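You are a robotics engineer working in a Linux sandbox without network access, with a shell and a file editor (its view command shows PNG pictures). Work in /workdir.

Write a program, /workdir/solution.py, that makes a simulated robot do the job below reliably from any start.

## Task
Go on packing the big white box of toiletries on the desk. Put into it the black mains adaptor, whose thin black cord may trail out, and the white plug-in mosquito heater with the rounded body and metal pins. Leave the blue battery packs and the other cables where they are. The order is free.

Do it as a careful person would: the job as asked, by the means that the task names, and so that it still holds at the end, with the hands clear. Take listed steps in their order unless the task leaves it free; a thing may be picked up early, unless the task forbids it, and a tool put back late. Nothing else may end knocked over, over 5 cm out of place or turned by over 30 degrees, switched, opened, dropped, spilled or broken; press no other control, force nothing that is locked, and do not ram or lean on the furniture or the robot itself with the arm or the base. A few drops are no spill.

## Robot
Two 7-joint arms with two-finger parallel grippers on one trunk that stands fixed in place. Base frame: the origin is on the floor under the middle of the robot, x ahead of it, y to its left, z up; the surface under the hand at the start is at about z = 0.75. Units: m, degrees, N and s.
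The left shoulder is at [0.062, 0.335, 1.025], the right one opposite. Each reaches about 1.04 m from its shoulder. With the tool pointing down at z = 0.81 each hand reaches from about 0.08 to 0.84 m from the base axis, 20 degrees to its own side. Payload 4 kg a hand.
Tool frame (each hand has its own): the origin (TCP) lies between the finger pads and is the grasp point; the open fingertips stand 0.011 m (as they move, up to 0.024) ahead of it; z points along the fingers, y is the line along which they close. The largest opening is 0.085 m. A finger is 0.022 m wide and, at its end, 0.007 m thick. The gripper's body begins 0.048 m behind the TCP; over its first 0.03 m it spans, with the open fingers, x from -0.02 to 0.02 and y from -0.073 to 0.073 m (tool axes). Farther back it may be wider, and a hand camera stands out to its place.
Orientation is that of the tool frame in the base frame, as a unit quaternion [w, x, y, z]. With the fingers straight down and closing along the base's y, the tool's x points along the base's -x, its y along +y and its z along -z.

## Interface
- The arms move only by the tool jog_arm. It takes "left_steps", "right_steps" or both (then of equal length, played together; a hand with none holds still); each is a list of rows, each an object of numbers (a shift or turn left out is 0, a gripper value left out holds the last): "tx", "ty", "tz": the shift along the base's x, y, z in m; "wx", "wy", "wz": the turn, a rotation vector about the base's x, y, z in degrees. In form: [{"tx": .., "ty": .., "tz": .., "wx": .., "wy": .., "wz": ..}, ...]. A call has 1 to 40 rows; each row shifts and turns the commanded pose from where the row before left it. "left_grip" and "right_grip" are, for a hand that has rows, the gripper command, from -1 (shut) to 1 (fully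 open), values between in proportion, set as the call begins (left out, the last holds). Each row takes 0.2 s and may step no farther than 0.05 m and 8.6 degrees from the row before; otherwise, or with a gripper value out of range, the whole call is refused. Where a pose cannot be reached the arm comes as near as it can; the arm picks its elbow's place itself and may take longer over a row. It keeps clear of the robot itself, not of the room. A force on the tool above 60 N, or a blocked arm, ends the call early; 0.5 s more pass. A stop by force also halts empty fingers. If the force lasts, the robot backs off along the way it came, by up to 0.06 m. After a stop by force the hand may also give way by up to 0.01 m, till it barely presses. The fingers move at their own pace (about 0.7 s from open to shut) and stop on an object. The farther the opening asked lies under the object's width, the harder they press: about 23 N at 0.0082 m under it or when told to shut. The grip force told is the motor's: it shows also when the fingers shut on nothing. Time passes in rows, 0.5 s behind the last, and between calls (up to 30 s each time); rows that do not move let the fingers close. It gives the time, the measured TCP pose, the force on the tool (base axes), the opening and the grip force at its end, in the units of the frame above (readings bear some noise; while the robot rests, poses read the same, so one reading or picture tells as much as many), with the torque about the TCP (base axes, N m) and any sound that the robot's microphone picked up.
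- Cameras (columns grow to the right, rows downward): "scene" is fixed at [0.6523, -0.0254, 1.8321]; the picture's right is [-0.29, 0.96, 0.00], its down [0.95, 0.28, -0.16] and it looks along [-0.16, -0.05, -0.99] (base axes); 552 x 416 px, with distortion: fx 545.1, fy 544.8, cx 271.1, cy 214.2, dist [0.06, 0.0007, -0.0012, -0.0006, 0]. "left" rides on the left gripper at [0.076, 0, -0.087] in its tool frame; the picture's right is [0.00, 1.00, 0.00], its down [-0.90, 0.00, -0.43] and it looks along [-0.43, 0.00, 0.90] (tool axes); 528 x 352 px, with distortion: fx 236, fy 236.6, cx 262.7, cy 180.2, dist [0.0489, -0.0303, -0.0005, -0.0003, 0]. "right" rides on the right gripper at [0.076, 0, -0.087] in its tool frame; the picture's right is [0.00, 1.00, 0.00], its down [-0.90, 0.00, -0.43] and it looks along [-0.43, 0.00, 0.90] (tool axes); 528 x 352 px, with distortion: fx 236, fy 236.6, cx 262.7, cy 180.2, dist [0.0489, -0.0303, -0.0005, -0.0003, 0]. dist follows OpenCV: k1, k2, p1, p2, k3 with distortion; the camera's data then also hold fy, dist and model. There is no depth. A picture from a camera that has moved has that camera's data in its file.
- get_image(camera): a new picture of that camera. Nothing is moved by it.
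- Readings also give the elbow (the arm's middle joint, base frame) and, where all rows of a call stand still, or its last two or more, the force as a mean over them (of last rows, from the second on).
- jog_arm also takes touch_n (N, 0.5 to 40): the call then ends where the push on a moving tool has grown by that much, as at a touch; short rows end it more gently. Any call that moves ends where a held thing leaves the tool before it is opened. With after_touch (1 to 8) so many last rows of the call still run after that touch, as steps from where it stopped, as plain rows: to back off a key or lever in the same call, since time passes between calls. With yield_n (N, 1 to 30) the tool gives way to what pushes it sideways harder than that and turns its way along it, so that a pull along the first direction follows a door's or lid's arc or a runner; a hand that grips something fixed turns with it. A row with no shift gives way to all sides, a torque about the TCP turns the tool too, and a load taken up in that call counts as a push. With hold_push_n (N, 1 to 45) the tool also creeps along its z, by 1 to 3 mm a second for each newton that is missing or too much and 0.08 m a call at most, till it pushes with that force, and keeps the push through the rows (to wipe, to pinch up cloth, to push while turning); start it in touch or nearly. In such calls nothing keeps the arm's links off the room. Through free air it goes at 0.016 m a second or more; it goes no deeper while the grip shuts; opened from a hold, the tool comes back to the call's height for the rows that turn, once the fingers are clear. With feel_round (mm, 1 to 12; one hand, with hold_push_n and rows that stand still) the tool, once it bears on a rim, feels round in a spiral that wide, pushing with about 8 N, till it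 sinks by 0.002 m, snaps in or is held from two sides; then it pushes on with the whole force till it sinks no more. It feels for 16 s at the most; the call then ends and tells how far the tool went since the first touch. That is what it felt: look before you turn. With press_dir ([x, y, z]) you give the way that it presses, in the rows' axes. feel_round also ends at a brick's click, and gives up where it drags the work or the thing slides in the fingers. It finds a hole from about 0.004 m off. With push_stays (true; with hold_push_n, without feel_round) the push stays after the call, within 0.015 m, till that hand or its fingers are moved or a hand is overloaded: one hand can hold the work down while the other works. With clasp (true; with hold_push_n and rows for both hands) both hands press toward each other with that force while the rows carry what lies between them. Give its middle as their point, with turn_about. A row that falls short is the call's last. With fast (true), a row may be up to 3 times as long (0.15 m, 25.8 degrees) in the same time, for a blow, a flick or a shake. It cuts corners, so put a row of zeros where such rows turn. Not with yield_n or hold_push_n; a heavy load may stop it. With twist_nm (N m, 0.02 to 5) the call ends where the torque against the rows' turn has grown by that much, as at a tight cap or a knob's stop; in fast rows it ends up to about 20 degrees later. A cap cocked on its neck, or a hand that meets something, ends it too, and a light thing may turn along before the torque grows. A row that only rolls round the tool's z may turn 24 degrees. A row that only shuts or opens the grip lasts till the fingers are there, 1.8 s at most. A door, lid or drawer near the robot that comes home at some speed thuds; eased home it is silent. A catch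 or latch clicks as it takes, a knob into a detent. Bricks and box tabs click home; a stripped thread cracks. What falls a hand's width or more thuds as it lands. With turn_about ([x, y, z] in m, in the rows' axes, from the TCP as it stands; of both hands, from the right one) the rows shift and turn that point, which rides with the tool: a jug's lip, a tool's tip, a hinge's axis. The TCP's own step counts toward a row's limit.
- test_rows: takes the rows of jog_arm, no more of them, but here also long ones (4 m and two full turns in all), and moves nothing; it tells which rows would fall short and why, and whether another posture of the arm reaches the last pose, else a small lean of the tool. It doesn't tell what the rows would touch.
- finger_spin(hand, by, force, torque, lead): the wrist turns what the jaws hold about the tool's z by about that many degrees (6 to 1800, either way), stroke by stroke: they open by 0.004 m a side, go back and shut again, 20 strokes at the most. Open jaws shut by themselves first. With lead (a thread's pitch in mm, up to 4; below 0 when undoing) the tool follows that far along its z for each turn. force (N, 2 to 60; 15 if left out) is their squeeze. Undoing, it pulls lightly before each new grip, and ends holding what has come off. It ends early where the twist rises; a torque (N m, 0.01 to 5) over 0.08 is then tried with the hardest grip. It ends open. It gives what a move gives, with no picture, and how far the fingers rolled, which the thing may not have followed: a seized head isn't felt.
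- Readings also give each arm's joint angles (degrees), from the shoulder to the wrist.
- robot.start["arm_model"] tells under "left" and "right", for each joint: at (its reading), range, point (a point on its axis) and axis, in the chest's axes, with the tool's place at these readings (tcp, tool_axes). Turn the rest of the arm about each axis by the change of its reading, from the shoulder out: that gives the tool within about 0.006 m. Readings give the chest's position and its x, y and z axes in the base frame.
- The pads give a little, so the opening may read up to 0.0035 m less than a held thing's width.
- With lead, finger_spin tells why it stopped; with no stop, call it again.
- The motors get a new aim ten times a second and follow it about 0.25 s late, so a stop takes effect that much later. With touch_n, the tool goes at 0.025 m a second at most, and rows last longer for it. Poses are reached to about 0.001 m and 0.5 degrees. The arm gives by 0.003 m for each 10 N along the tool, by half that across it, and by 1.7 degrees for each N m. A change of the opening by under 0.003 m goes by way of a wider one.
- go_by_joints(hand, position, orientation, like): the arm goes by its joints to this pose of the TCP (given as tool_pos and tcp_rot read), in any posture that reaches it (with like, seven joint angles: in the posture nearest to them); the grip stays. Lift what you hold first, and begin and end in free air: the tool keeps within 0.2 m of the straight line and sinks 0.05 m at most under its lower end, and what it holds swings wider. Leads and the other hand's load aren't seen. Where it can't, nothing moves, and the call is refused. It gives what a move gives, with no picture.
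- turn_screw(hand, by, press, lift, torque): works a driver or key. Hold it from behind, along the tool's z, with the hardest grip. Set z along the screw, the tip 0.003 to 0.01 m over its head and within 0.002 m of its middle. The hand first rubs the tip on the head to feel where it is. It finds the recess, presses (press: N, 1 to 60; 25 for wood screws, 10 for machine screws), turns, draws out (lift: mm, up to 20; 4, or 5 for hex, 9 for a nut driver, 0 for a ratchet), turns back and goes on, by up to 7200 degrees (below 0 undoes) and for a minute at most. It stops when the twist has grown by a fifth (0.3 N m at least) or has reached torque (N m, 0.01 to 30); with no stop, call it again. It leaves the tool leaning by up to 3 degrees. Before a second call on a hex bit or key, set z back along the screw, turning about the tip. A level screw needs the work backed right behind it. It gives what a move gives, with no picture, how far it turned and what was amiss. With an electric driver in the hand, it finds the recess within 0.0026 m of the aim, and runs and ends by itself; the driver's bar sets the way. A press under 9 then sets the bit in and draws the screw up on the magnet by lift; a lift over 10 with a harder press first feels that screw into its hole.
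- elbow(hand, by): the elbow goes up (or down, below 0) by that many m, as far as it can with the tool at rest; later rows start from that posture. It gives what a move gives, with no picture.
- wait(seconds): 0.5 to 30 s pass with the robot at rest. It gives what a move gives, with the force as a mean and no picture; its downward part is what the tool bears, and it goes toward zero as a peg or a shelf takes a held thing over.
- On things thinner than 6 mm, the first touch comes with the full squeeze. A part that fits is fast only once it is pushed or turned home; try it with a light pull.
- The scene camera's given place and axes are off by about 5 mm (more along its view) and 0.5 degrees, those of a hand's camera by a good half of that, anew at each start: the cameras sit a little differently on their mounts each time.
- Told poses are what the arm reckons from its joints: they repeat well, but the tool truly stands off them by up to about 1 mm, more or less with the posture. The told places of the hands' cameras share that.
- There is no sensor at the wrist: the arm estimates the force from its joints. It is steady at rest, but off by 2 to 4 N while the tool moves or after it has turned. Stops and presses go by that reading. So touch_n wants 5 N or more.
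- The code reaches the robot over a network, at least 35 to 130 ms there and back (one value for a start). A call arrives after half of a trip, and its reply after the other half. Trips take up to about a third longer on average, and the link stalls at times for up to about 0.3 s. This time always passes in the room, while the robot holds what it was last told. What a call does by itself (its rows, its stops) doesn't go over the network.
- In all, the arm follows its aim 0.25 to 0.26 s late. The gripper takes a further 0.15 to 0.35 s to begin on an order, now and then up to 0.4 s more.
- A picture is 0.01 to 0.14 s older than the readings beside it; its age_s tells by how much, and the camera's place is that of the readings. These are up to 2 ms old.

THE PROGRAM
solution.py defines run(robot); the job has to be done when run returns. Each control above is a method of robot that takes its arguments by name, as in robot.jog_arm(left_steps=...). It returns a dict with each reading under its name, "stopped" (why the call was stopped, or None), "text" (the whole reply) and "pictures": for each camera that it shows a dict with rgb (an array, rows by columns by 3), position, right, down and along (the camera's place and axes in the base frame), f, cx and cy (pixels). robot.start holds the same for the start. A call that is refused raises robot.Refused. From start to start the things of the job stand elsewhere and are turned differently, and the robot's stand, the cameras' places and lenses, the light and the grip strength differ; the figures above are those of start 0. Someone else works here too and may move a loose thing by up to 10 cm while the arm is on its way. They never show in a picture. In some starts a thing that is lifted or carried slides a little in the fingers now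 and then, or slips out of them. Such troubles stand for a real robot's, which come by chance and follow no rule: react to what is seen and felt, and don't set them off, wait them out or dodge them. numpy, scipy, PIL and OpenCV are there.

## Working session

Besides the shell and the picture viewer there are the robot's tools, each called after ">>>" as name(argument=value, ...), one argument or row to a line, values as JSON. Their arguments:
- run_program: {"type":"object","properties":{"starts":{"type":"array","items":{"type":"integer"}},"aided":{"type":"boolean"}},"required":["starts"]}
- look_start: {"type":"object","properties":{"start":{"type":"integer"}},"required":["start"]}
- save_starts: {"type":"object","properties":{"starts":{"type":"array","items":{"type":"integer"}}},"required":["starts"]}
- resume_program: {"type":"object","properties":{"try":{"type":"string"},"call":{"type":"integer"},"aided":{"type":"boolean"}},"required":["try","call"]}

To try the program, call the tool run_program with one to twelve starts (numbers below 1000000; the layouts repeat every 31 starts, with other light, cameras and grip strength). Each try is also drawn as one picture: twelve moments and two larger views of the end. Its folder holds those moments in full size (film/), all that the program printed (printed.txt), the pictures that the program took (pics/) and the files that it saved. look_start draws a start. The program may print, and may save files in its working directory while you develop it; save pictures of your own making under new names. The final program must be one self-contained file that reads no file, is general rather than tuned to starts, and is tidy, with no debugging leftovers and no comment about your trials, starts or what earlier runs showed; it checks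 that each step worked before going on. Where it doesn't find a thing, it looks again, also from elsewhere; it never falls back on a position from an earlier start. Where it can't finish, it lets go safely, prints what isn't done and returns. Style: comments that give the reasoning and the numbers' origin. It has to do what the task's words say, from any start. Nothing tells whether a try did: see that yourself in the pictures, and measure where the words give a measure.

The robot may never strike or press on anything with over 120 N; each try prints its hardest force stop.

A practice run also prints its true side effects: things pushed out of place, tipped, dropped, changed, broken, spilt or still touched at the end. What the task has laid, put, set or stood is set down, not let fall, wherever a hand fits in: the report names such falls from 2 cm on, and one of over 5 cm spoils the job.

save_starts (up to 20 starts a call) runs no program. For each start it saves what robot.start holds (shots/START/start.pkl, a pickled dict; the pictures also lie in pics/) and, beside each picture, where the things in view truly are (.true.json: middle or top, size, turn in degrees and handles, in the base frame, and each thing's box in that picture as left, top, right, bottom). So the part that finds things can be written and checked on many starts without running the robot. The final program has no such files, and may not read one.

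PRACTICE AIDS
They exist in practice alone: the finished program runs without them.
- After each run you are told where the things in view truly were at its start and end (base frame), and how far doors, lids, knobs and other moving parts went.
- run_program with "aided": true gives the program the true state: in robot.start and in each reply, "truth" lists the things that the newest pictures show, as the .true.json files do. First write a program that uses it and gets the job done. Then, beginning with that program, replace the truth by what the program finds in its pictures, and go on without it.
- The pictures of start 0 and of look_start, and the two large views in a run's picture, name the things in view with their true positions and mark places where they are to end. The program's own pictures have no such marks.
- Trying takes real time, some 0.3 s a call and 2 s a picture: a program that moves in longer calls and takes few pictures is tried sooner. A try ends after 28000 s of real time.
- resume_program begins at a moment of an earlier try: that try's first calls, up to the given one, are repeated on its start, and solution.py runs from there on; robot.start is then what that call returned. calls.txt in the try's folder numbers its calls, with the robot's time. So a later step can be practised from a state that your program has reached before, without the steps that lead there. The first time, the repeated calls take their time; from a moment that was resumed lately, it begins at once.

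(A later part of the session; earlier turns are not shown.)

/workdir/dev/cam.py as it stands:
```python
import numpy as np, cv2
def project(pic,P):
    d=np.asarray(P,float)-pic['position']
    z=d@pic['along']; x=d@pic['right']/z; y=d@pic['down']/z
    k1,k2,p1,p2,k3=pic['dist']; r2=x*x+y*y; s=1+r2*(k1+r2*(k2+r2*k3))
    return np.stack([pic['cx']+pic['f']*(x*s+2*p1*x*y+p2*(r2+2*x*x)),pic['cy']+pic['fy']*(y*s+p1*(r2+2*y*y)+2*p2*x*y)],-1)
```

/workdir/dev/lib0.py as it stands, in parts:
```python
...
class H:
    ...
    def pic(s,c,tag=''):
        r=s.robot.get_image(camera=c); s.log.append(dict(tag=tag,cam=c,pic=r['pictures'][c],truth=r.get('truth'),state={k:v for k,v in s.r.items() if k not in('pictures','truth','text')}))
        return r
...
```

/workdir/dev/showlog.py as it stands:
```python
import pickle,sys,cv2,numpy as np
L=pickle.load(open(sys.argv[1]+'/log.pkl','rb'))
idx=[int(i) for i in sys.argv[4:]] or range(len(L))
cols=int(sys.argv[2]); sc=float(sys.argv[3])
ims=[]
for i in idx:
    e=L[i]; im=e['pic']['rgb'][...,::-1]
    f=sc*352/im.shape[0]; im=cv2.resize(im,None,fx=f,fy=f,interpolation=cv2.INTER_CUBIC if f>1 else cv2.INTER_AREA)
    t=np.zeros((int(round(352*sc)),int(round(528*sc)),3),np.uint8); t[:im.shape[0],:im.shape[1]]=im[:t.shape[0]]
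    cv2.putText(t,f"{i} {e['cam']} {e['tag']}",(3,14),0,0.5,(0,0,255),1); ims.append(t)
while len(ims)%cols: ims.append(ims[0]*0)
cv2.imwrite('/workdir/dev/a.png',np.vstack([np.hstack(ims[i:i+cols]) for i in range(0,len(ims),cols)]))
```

View /workdir/dev/a.png

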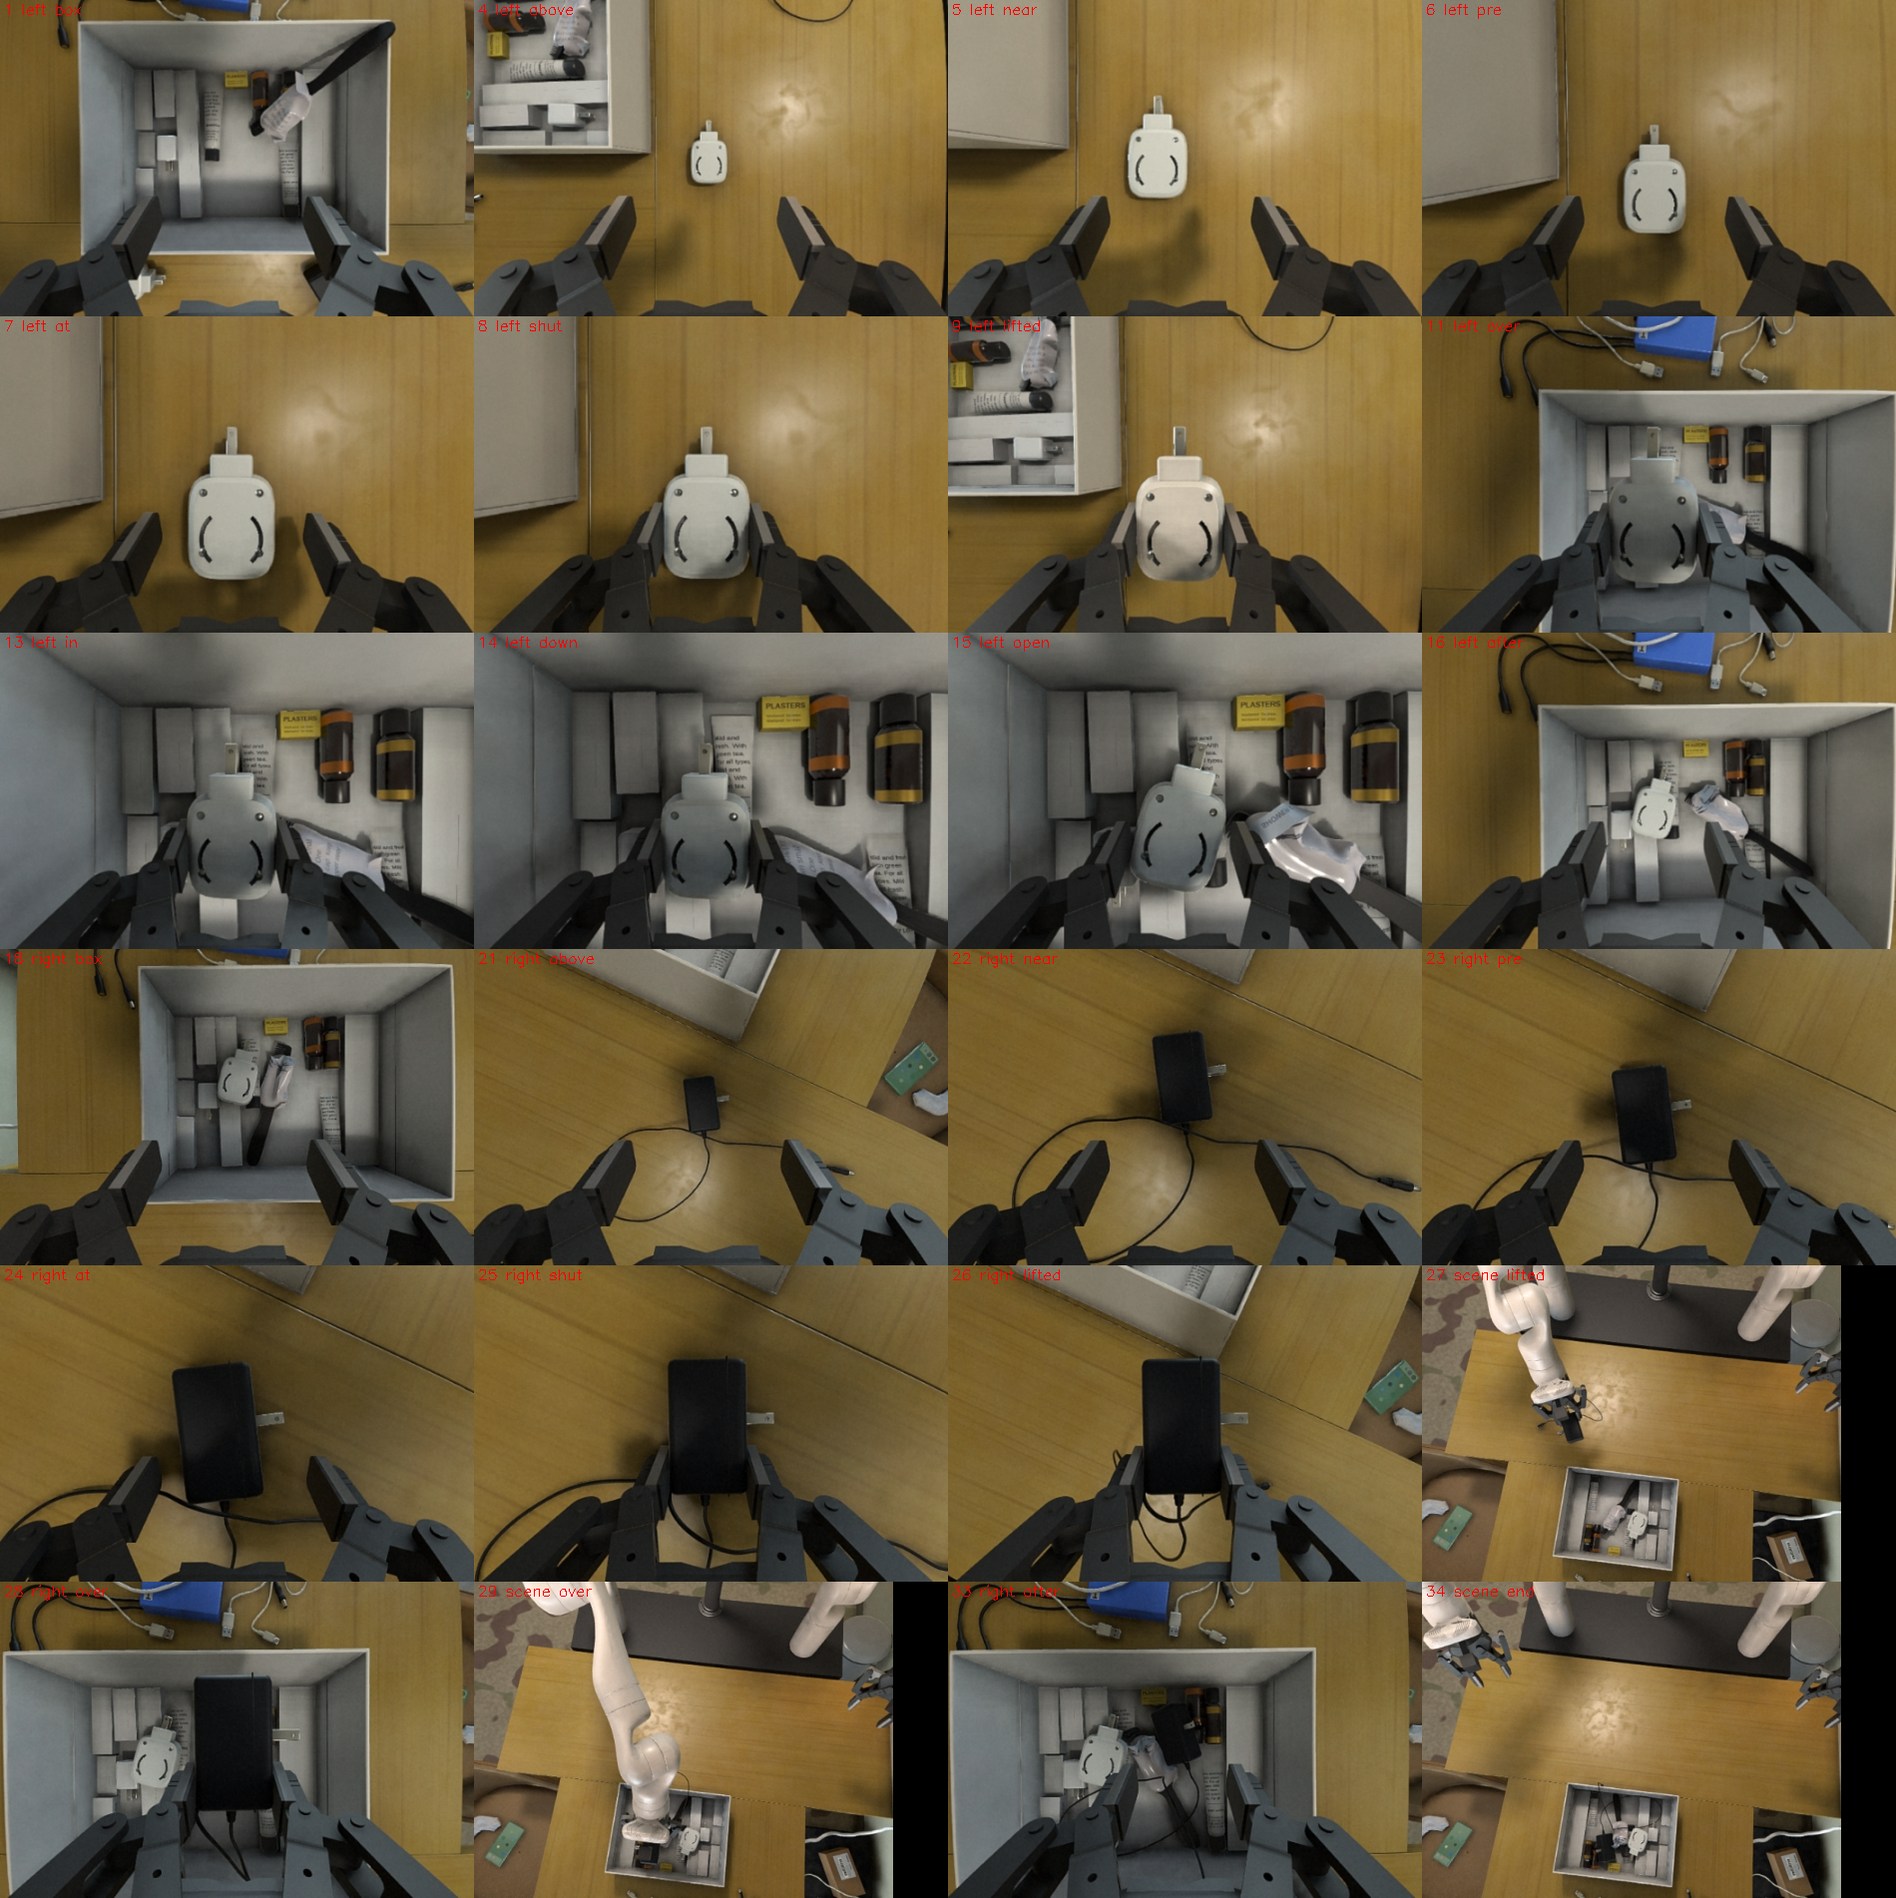

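```bash
cd /workdir; python3 dev/showlog.py runs/005_start4 5 0.72 1 3 14 15 16 18 31 32 33 34; cp dev/a.png dev/b.png;  python3 dev/showlog.py runs/005_start2 5 0.72 1 3 14 15 16 18 31 32 33 34; python3 -c "
import cv2,numpy as np
cv2.imwrite('dev/a.png',np.vstack([cv2.imread('dev/b.png'),cv2.imread('dev/a.png')]))"
cat > solution.py <<'E'
def run(robot):
    for i in range(4):
        robot.wait(seconds=5)
        robot.get_image(camera='scene')
E
```

```text
(no output)
```

View /workdir/dev/a.png

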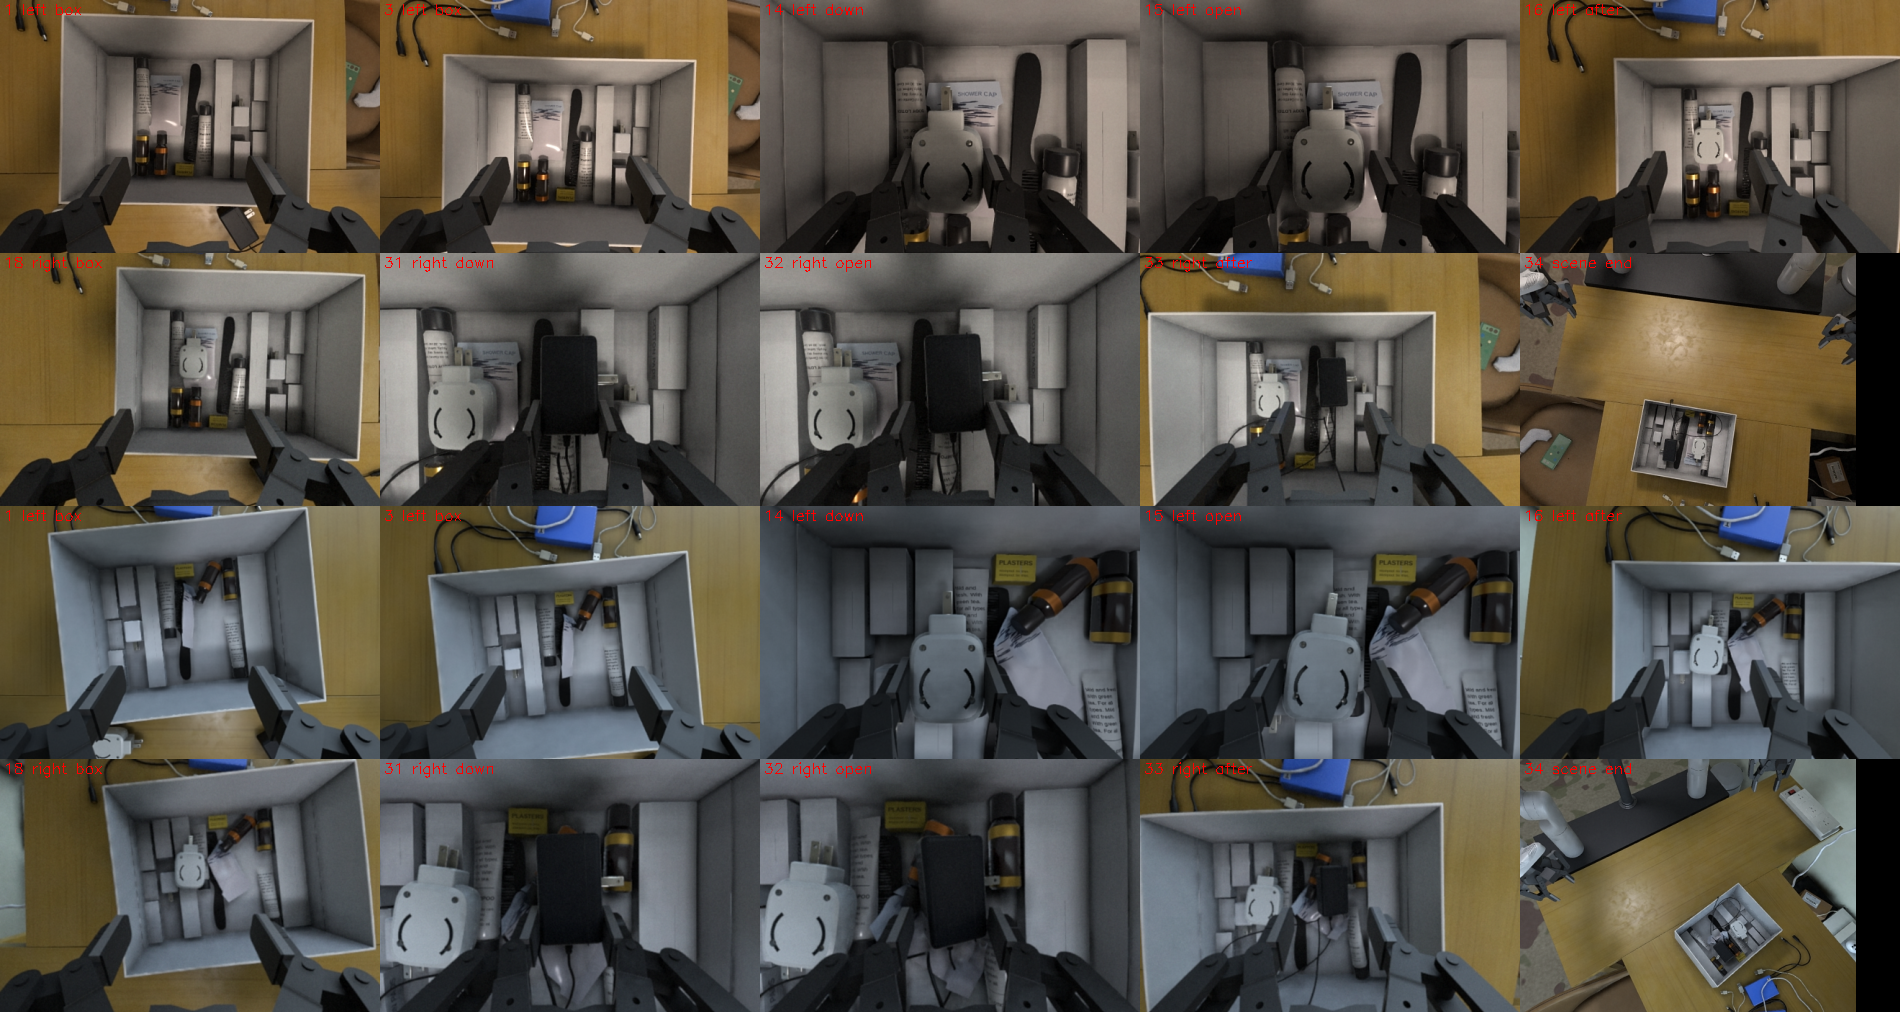

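>>> run_program(
  starts=[16,2,15,22,25,5],
  aided=true,
)

```text
start 16: the program ran to its end; ended at 23 s after 8 calls; force stops 0; side effects: none; picture: runs/006_start16/film.png
truly, at the start (base frame, m): black mains adaptor middle [0.514, -0.194, 0.765], turned -92.0 degrees; big white box middle [0.731, -0.042, 0.812], turned -90.0 degrees; white plug-in mosquito heater middle [0.53, 0.108, 0.764], turned -90.0 degrees; black cord of the mains adaptor middle [0.424, -0.197, 0.756]; barrel plug of the mains adaptor middle [0.512, -0.403, 0.754], turned -169.0 degrees; cap of the body lotion tube middle [0.635, -0.127, 0.767], turned -89.0 degrees; white carton of cotton pads middle [0.659, 0.091, 0.762], turned -90.0 degrees; white tube of body lotion middle [0.688, -0.126, 0.76], turned -89.0 degrees; broad white shoe cloth carton middle [0.733, -0.165, 0.762], turned -90.0 degrees
truly, at the end (base frame, m): black mains adaptor middle [0.514, -0.194, 0.765], turned -92.0 degrees; big white box middle [0.731, -0.042, 0.812], turned -90.0 degrees; white plug-in mosquito heater middle [0.53, 0.108, 0.764], turned -90.0 degrees; black cord of the mains adaptor middle [0.424, -0.197, 0.756]; barrel plug of the mains adaptor middle [0.512, -0.403, 0.754], turned -169.0 degrees; cap of the body lotion tube middle [0.635, -0.127, 0.767], turned -89.0 degrees; white carton of cotton pads middle [0.659, 0.091, 0.762], turned -90.0 degrees; white tube of body lotion middle [0.688, -0.126, 0.76], turned -89.0 degrees; black comb middle [0.672, -0.098, 0.772], turned -14.0 degrees; broad white shoe cloth carton middle [0.733, -0.165, 0.762], turned -90.0 degrees

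start 2: the program ran to its end; ended at 23 s after 8 calls; force stops 0; side effects: none; picture: runs/006_start2/film.png
truly, at the start (base frame, m): black mains adaptor middle [0.514, -0.144, 0.765], turned -92.0 degrees; big white box middle [0.745, 0.031, 0.812], turned -84.0 degrees; white plug-in mosquito heater middle [0.53, 0.158, 0.764], turned -90.0 degrees; white carton of cotton pads middle [0.66, 0.156, 0.762], turned -84.0 degrees; black cord of the mains adaptor middle [0.424, -0.147, 0.756]; flat white carton of floss middle [0.725, 0.163, 0.758], turned -84.0 degrees; white usb charger middle [0.723, 0.127, 0.766], turned 5.0 degrees
truly, at the end (base frame, m): black mains adaptor middle [0.514, -0.144, 0.765], turned -92.0 degrees; big white box middle [0.745, 0.031, 0.812], turned -84.0 degrees; white plug-in mosquito heater middle [0.53, 0.158, 0.764], turned -90.0 degrees; white carton of cotton pads middle [0.66, 0.156, 0.762], turned -84.0 degrees; black cord of the mains adaptor middle [0.424, -0.147, 0.756]; flat white carton of floss middle [0.725, 0.163, 0.758], turned -84.0 degrees; white usb charger middle [0.723, 0.127, 0.766], turned 5.0 degrees

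start 15: the program ran to its end; ended at 23 s after 8 calls; force stops 0; side effects: none; picture: runs/006_start15/film.png
truly, at the start (base frame, m): black mains adaptor middle [0.564, -0.144, 0.765], turned -92.0 degrees; big white box middle [0.762, 0.027, 0.812], turned 86.0 degrees; white plug-in mosquito heater middle [0.58, 0.158, 0.764], turned -90.0 degrees; black cord of the mains adaptor middle [0.474, -0.147, 0.756]; barrel plug of the mains adaptor middle [0.562, -0.353, 0.754], turned -169.0 degrees; white carton of thread middle [0.687, -0.102, 0.762], turned 86.0 degrees; white carton of cotton buds middle [0.681, -0.07, 0.765], turned 88.0 degrees
truly, at the end (base frame, m): black mains adaptor middle [0.564, -0.144, 0.765], turned -92.0 degrees; big white box middle [0.762, 0.027, 0.812], turned 86.0 degrees; white plug-in mosquito heater middle [0.58, 0.158, 0.764], turned -90.0 degrees; black cord of the mains adaptor middle [0.474, -0.147, 0.756]; barrel plug of the mains adaptor middle [0.562, -0.353, 0.754], turned -169.0 degrees; white carton of thread middle [0.687, -0.102, 0.762], turned 86.0 degrees; white carton of cotton buds middle [0.681, -0.071, 0.765], turned 89.0 degrees

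start 22: the program ran to its end; ended at 23 s after 8 calls; force stops 0; side effects: none; picture: runs/006_start22/film.png
truly, at the start (base frame, m): black mains adaptor middle [0.514, -0.144, 0.765], turned -92.0 degrees; big white box middle [0.737, 0.014, 0.812], turned 92.0 degrees; white plug-in mosquito heater middle [0.53, 0.158, 0.764], turned -90.0 degrees; black cord of the mains adaptor middle [0.424, -0.147, 0.756]
truly, at the end (base frame, m): black mains adaptor middle [0.514, -0.144, 0.765], turned -92.0 degrees; big white box middle [0.737, 0.014, 0.812], turned 92.0 degrees; white plug-in mosquito heater middle [0.53, 0.158, 0.764], turned -90.0 degrees; black cord of the mains adaptor middle [0.424, -0.147, 0.756]

start 25: the program ran to its end; ended at 22 s after 8 calls; force stops 0; side effects: none; picture: runs/006_start25/film.png
truly, at the start (base frame, m): black mains adaptor middle [0.514, -0.094, 0.765], turned -92.0 degrees; big white box middle [0.707, 0.138, 0.812], turned 84.0 degrees; white plug-in mosquito heater middle [0.53, 0.208, 0.764], turned -90.0 degrees; black cord of the mains adaptor middle [0.424, -0.097, 0.756]; white carton of thread middle [0.627, 0.011, 0.762], turned 84.0 degrees; white carton of cotton buds middle [0.623, 0.046, 0.765], turned 84.0 degrees; white usb charger middle [0.721, 0.074, 0.825], turned 62.0 degrees; pale pouch with a shower cap middle [0.708, 0.053, 0.802]; barrel plug of the mains adaptor middle [0.512, -0.303, 0.754], turned -169.0 degrees; flat white carton of floss middle [0.699, 0.004, 0.758], turned 84.0 degrees; slim white toothbrush carton middle [0.706, 0.107, 0.792], turned 18.0 degrees; cap of the toner bottle middle [0.617, 0.229, 0.765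], turned -96.0 degrees; white tube of shampoo middle [0.663, 0.111, 0.762], turned 86.0 degrees; small yellow pack of plasters middle [0.613, 0.169, 0.759], turned 84.0 degrees
truly, at the end (base frame, m): black mains adaptor middle [0.514, -0.094, 0.765], turned -92.0 degrees; big white box middle [0.707, 0.138, 0.812], turned 84.0 degrees; white plug-in mosquito heater middle [0.53, 0.208, 0.764], turned -90.0 degrees; black cord of the mains adaptor middle [0.424, -0.097, 0.756]; white carton of thread middle [0.626, 0.011, 0.762], turned 84.0 degrees; white carton of cotton buds middle [0.619, 0.048, 0.765], turned 84.0 degrees; pale pouch with a shower cap middle [0.671, 0.055, 0.798]; white usb charger middle [0.699, 0.051, 0.817], turned -22.0 degrees; barrel plug of the mains adaptor middle [0.512, -0.303, 0.754], turned -169.0 degrees; flat white carton of floss middle [0.699, 0.004, 0.758], turned 84.0 degrees; cap of the toner bottle middle [0.617, 0.229, 0.765], turned -96.0 degrees; white tube of shampoo middle [0.657, 0.107, 0.76], turned 93.0 degrees; slim white toothbrush carton middle [0.719, 0.072, 0.782], turned -61.0 degrees; small yellow pack of plasters middle [0.613, 0.169, 0.759], turned 84.0 degrees

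start 5: the program ran to its end; ended at 22 s after 8 calls; force stops 0; side effects: none; picture: runs/006_start5/film.png
truly, at the start (base frame, m): black mains adaptor middle [0.564, -0.094, 0.765], turned -92.0 degrees; big white box middle [0.772, 0.017, 0.812], turned -96.0 degrees; white plug-in mosquito heater middle [0.58, 0.208, 0.764], turned -90.0 degrees; black cord of the mains adaptor middle [0.474, -0.097, 0.756]; barrel plug of the mains adaptor middle [0.562, -0.303, 0.754], turned -169.0 degrees; cap of the body lotion tube middle [0.667, -0.057, 0.767], turned -95.0 degrees
truly, at the end (base frame, m): black mains adaptor middle [0.564, -0.094, 0.765], turned -92.0 degrees; big white box middle [0.772, 0.018, 0.812], turned -96.0 degrees; white plug-in mosquito heater middle [0.58, 0.208, 0.764], turned -90.0 degrees; black cord of the mains adaptor middle [0.474, -0.097, 0.756]; barrel plug of the mains adaptor middle [0.562, -0.303, 0.754], turned -169.0 degrees; cap of the body lotion tube middle [0.667, -0.056, 0.767], turned -95.0 degrees
```

```bash
cd /workdir; cat >> dev/cam.py <<'E'
import json
def load(png):
    d=json.load(open(png[:-4]+'.json')); d={k:(np.array(v,float) if isinstance(v,list) else v) for k,v in d.items()}
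    d['rgb']=cv2.imread(png)[...,::-1].copy(); return d
def boxview(pic,c,yaw,z=0.77,res=0.001,hx=0.13,hy=0.17):
    a=np.radians(yaw); u=np.array([np.cos(a),np.sin(a),0]); v=np.array([-np.sin(a),np.cos(a),0])
    U,V=np.meshgrid(np.arange(-hy,hy,res),np.arange(-hx,hx,res))
    P=np.array([c[0],c[1],z])+U[...,None]*u-V[...,None]*v
    uv=project(pic,P).astype(np.float32)
    return cv2.remap(pic['rgb'],uv[...,0],uv[...,1],cv2.INTER_CUBIC)
def truth(s):
    T={}
    for c in ['scene','left','right']:
        for t in json.load(open(f'/workdir/shots/{s}/pics/000_{c}.true.json'))['things']: T[t['name']]=t
    return T
E
python3 - <<'E'
import sys,glob; sys.path.insert(0,'dev')
from cam import *
rows=[]
for s in [16,2,15,22,25,5]:
    b=truth(s)['big white box']
    rows.append(np.hstack([boxview(load(f),b['centre'],b['yaw']) for f in sorted(glob.glob(f'runs/006_start{s}/pics/*scene.png'))]))
cv2.imwrite('dev/a.png',np.vstack(rows)[...,::-1])
ims=[]
for s in list(range(30)):
    b=truth(s)['big white box']; im=boxview(load(f'shots/{s}/pics/000_scene.png'),b['centre'],b['yaw'],res=0.0011).copy()
    cv2.putText(im,str(s),(5,15),0,0.6,(255,0,0),2); ims.append(im)
cv2.imwrite('dev/b.png',np.vstack([np.hstack(ims[i:i+6]) for i in range(0,30,6)])[...,::-1])
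E
```

```text
(no output)
```

View /workdir/dev/a.png

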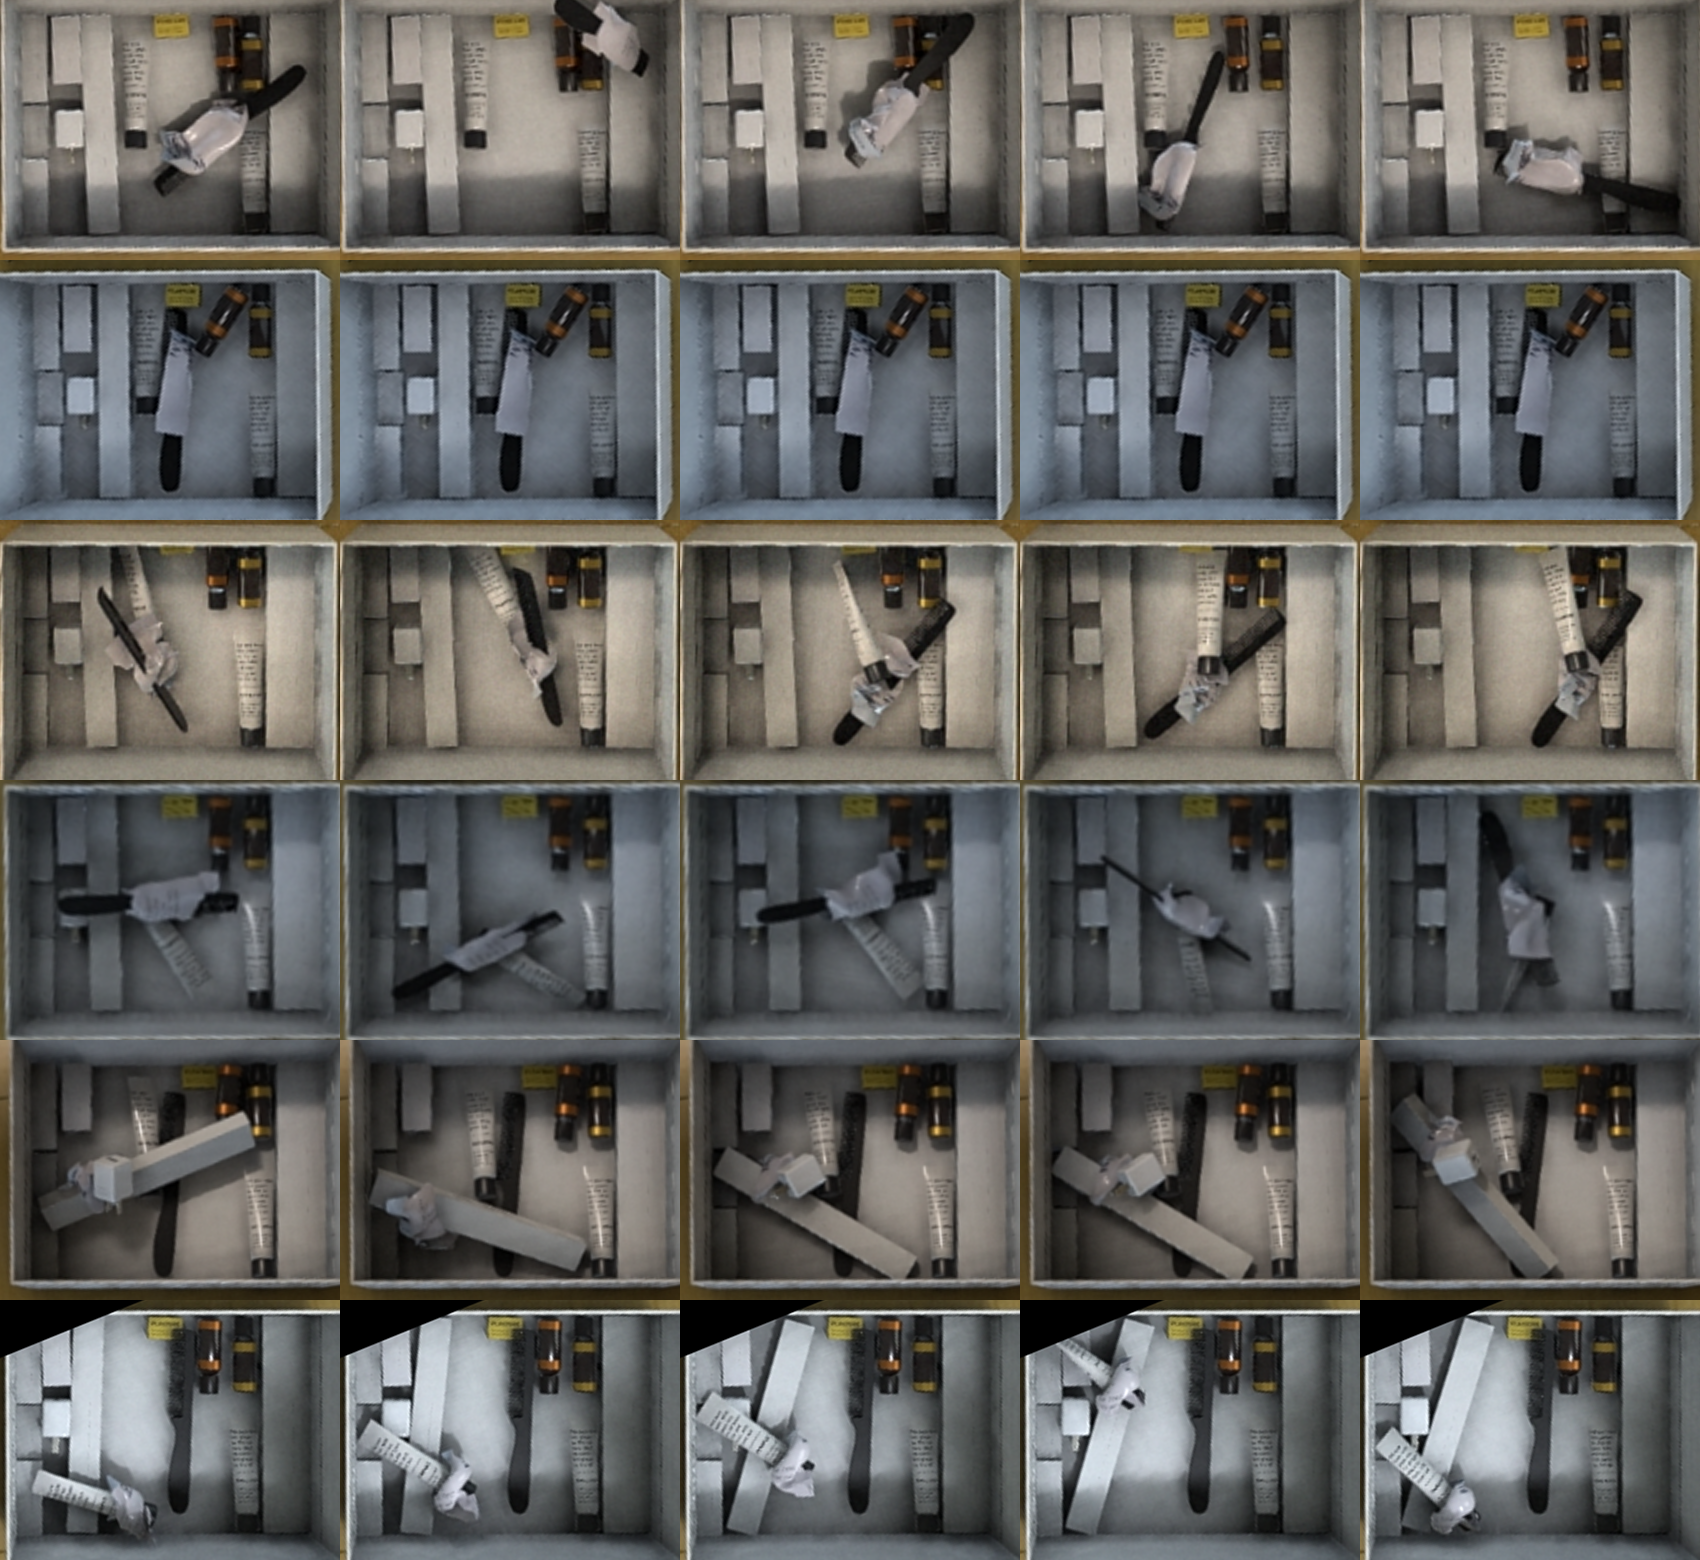

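View /workdir/dev/b.png

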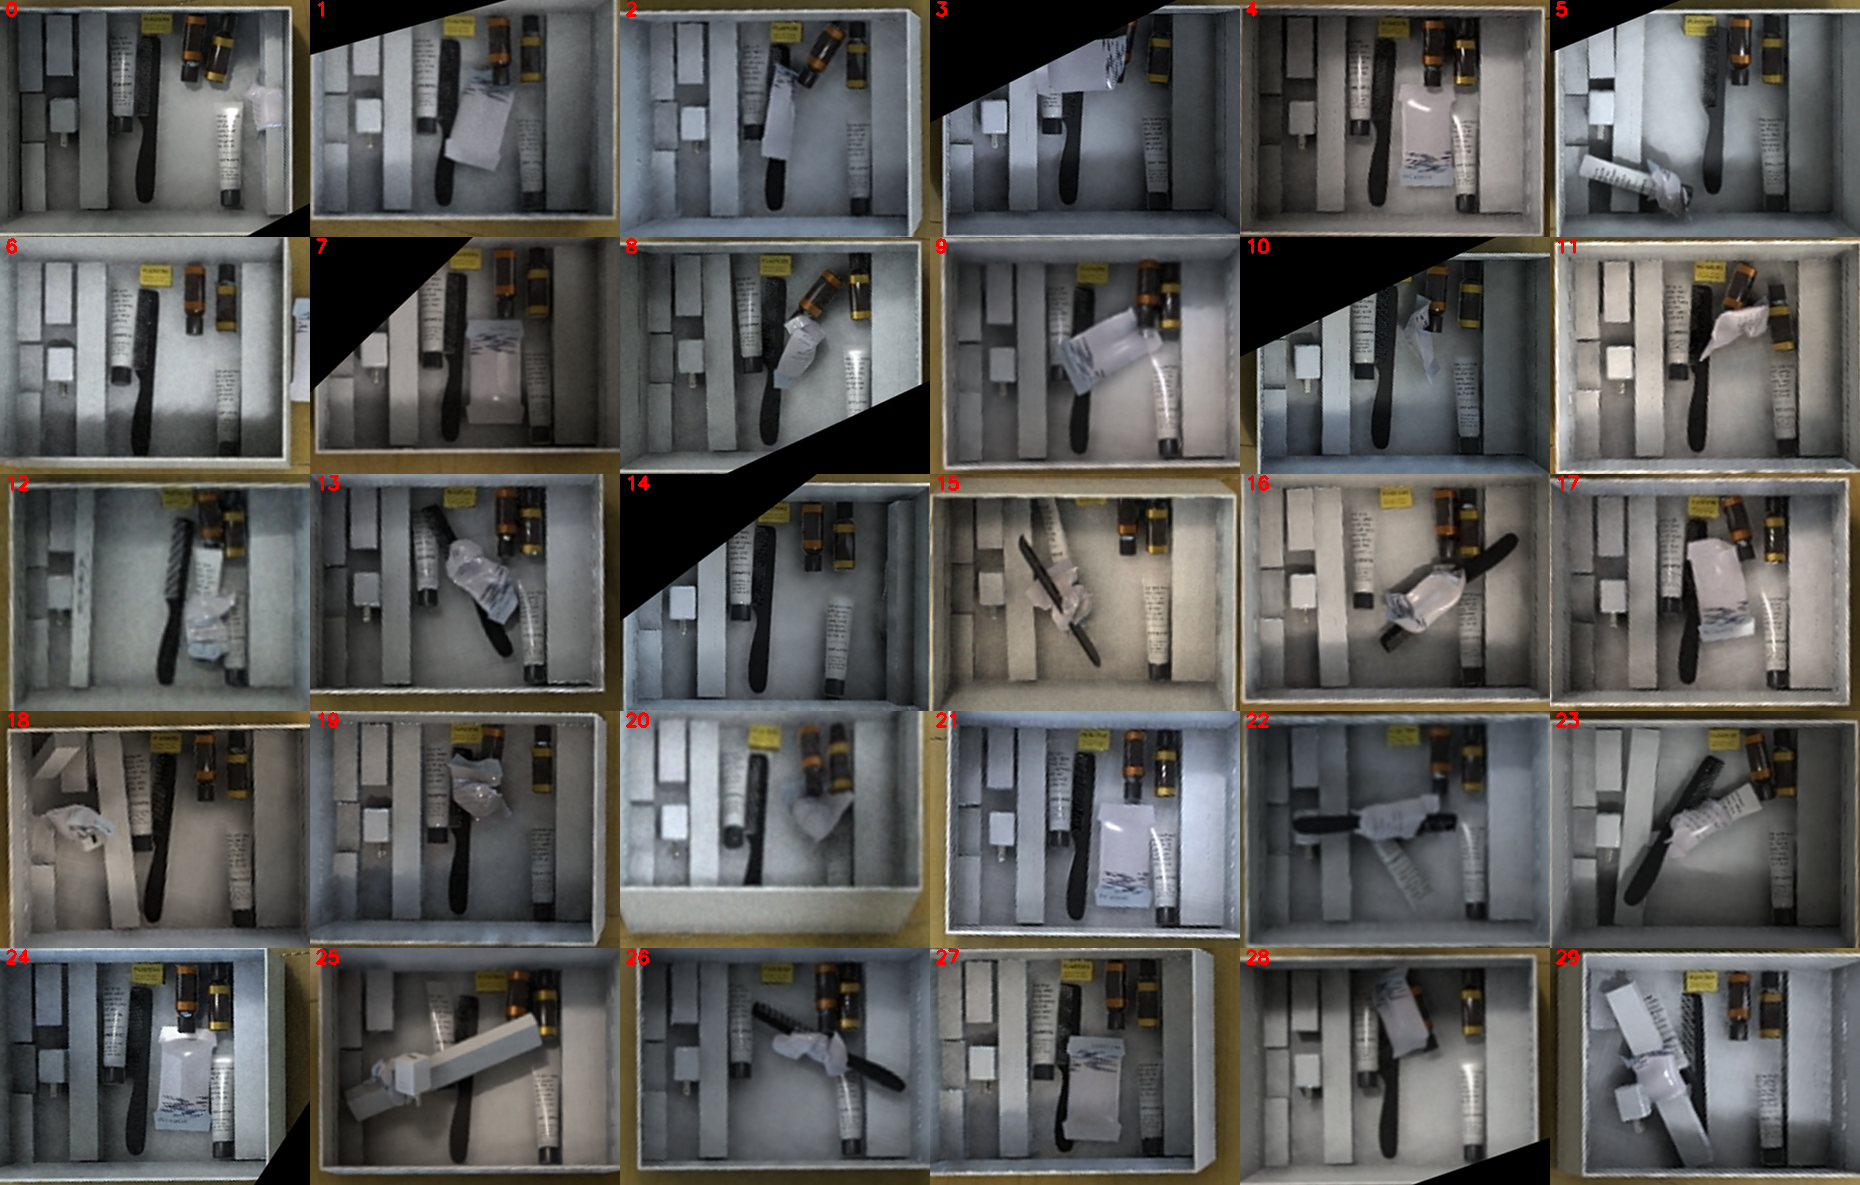

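```bash
cd /workdir; cat > dev/stereo0.py <<'E'
import sys,pickle,time; sys.path.insert(0,'/workdir/dev')
from cam import *
def sgm(C,P1,P2):
    S=np.zeros_like(C)
    for ax in (0,1):
        A=np.moveaxis(C,ax,0); T=np.moveaxis(S,ax,0)
        for order in (range(len(A)),range(len(A)-1,-1,-1)):
            L=None
            for i in order:
                if L is None: L=A[i].copy()
                else:
                    m=L.min(-1,keepdims=True); n=np.minimum(L,m+P2)
                    n[:,1:]=np.minimum(n[:,1:],L[:,:-1]+P1); n[:,:-1]=np.minimum(n[:,:-1],L[:,1:]+P1)
                    L=A[i]+n-m
                T[i]+=L
    return S
def run(pics,b,P1=0.1,P2=1.0):
    a=np.radians(b['yaw']); u=np.array([np.cos(a),np.sin(a),0]); v=np.array([-np.sin(a),np.cos(a),0]); c=np.array([*b['centre'][:2],0.75])
    res=0.0015
    U,V=np.meshgrid(np.arange(-0.147,0.147,res),-np.arange(-0.110,0.110,res))
    hs=np.arange(0.001,0.075,0.002)
    feats=[]
    for p in pics:
        g=np.log(p['rgb'].astype(np.float32).mean(-1)+12)
        f=cv2.GaussianBlur(g,(0,0),0.7)-cv2.GaussianBlur(g,(0,0),3.0)
        f=np.tanh(f/0.06)
        m=np.ones(g.shape,np.float32)
        cv2.fillPoly(m,[np.array([(0,352),(0,280),(90,268),(160,212),(184,214),(186,250),(150,325),(378,325),(340,250),(342,214),(368,212),(436,268),(528,280),(528,352)])],0)
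        feats.append(np.dstack([f,m]))
    C=[];cols=[]
    for h in hs:
        P=c+U[...,None]*u+V[...,None]*v+[0,0,h]
        S=[];W=[]
        for p,f in zip(pics,feats):
            uv=project(p,P).astype(np.float32); s=cv2.remap(f,uv[...,0],uv[...,1],cv2.INTER_LINEAR)
            t=(0.875-P[...,2])/(p['position'][2]-P[...,2]); Q=P+(p['position']-P)*t[...,None]-c
            ok=(abs(Q@u)<0.147)&(abs(Q@v)<0.110)&(s[...,1]>0.99)
            S.append(s[...,0]);W.append(ok)
        S=np.array(S);W=np.array(W,np.float32);n=W.sum(0);mu=(S*W).sum(0)/np.maximum(n,1)
        var=(abs(S-mu)*W).sum(0)/np.maximum(n-1,1); ok=(n>=2).astype(np.float32)
        k=lambda x:cv2.GaussianBlur(x,(0,0),1.3)
        C.append((k(var*ok)+0.15*0.1)/(k(ok)+0.1))
    C=np.dstack(C).astype(np.float32)
    S=sgm(C,P1,P2); i=S.argmin(-1); H=hs[i]; R=np.take_along_axis(C,i[...,None],-1)[...,0]
    P=c+U[...,None]*u+V[...,None]*v; P[...,2]+=H
    uv=project(pics[1],P).astype(np.float32); im=cv2.remap(pics[1]['rgb'],uv[...,0],uv[...,1],cv2.INTER_LINEAR)
    f=cv2.GaussianBlur(im.astype(np.float32),(0,0),2)+10; mag=np.log(f[...,0]*f[...,2]/f[...,1]**2)/2; mag-=np.median(mag)
    col=lambda x,lo,hi:cv2.applyColorMap(np.clip((x-lo)/(hi-lo)*255,0,255).astype(np.uint8),cv2.COLORMAP_TURBO)
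    return np.hstack([np.clip(im[...,::-1]*1.4,0,255).astype(np.uint8),col(H,0,0.06),col(R,0,0.5),col(mag,-0.03,0.07)])
if __name__=='__main__':
    rows=[]
    for s in (4,2,16):
        L=pickle.load(open(f'/workdir/runs/005_start{s}/log.pkl','rb')); b=truth(s)['big white box']
        for cam in ('left','right'):
            t=time.time(); rows.append(run([e['pic'] for e in L if e['tag']=='box' and e['cam']==cam],b,0.15,0.8)); print(time.time()-t)
    cv2.imwrite('/workdir/dev/a.png',cv2.resize(np.vstack(rows),None,fx=1.8,fy=1.8,interpolation=cv2.INTER_NEAREST))
E
python3 dev/stereo0.py
```

```text
0.38765883445739746
0.33295464515686035
0.305065393447876
0.3070404529571533
0.28768420219421387
0.2864840030670166
```

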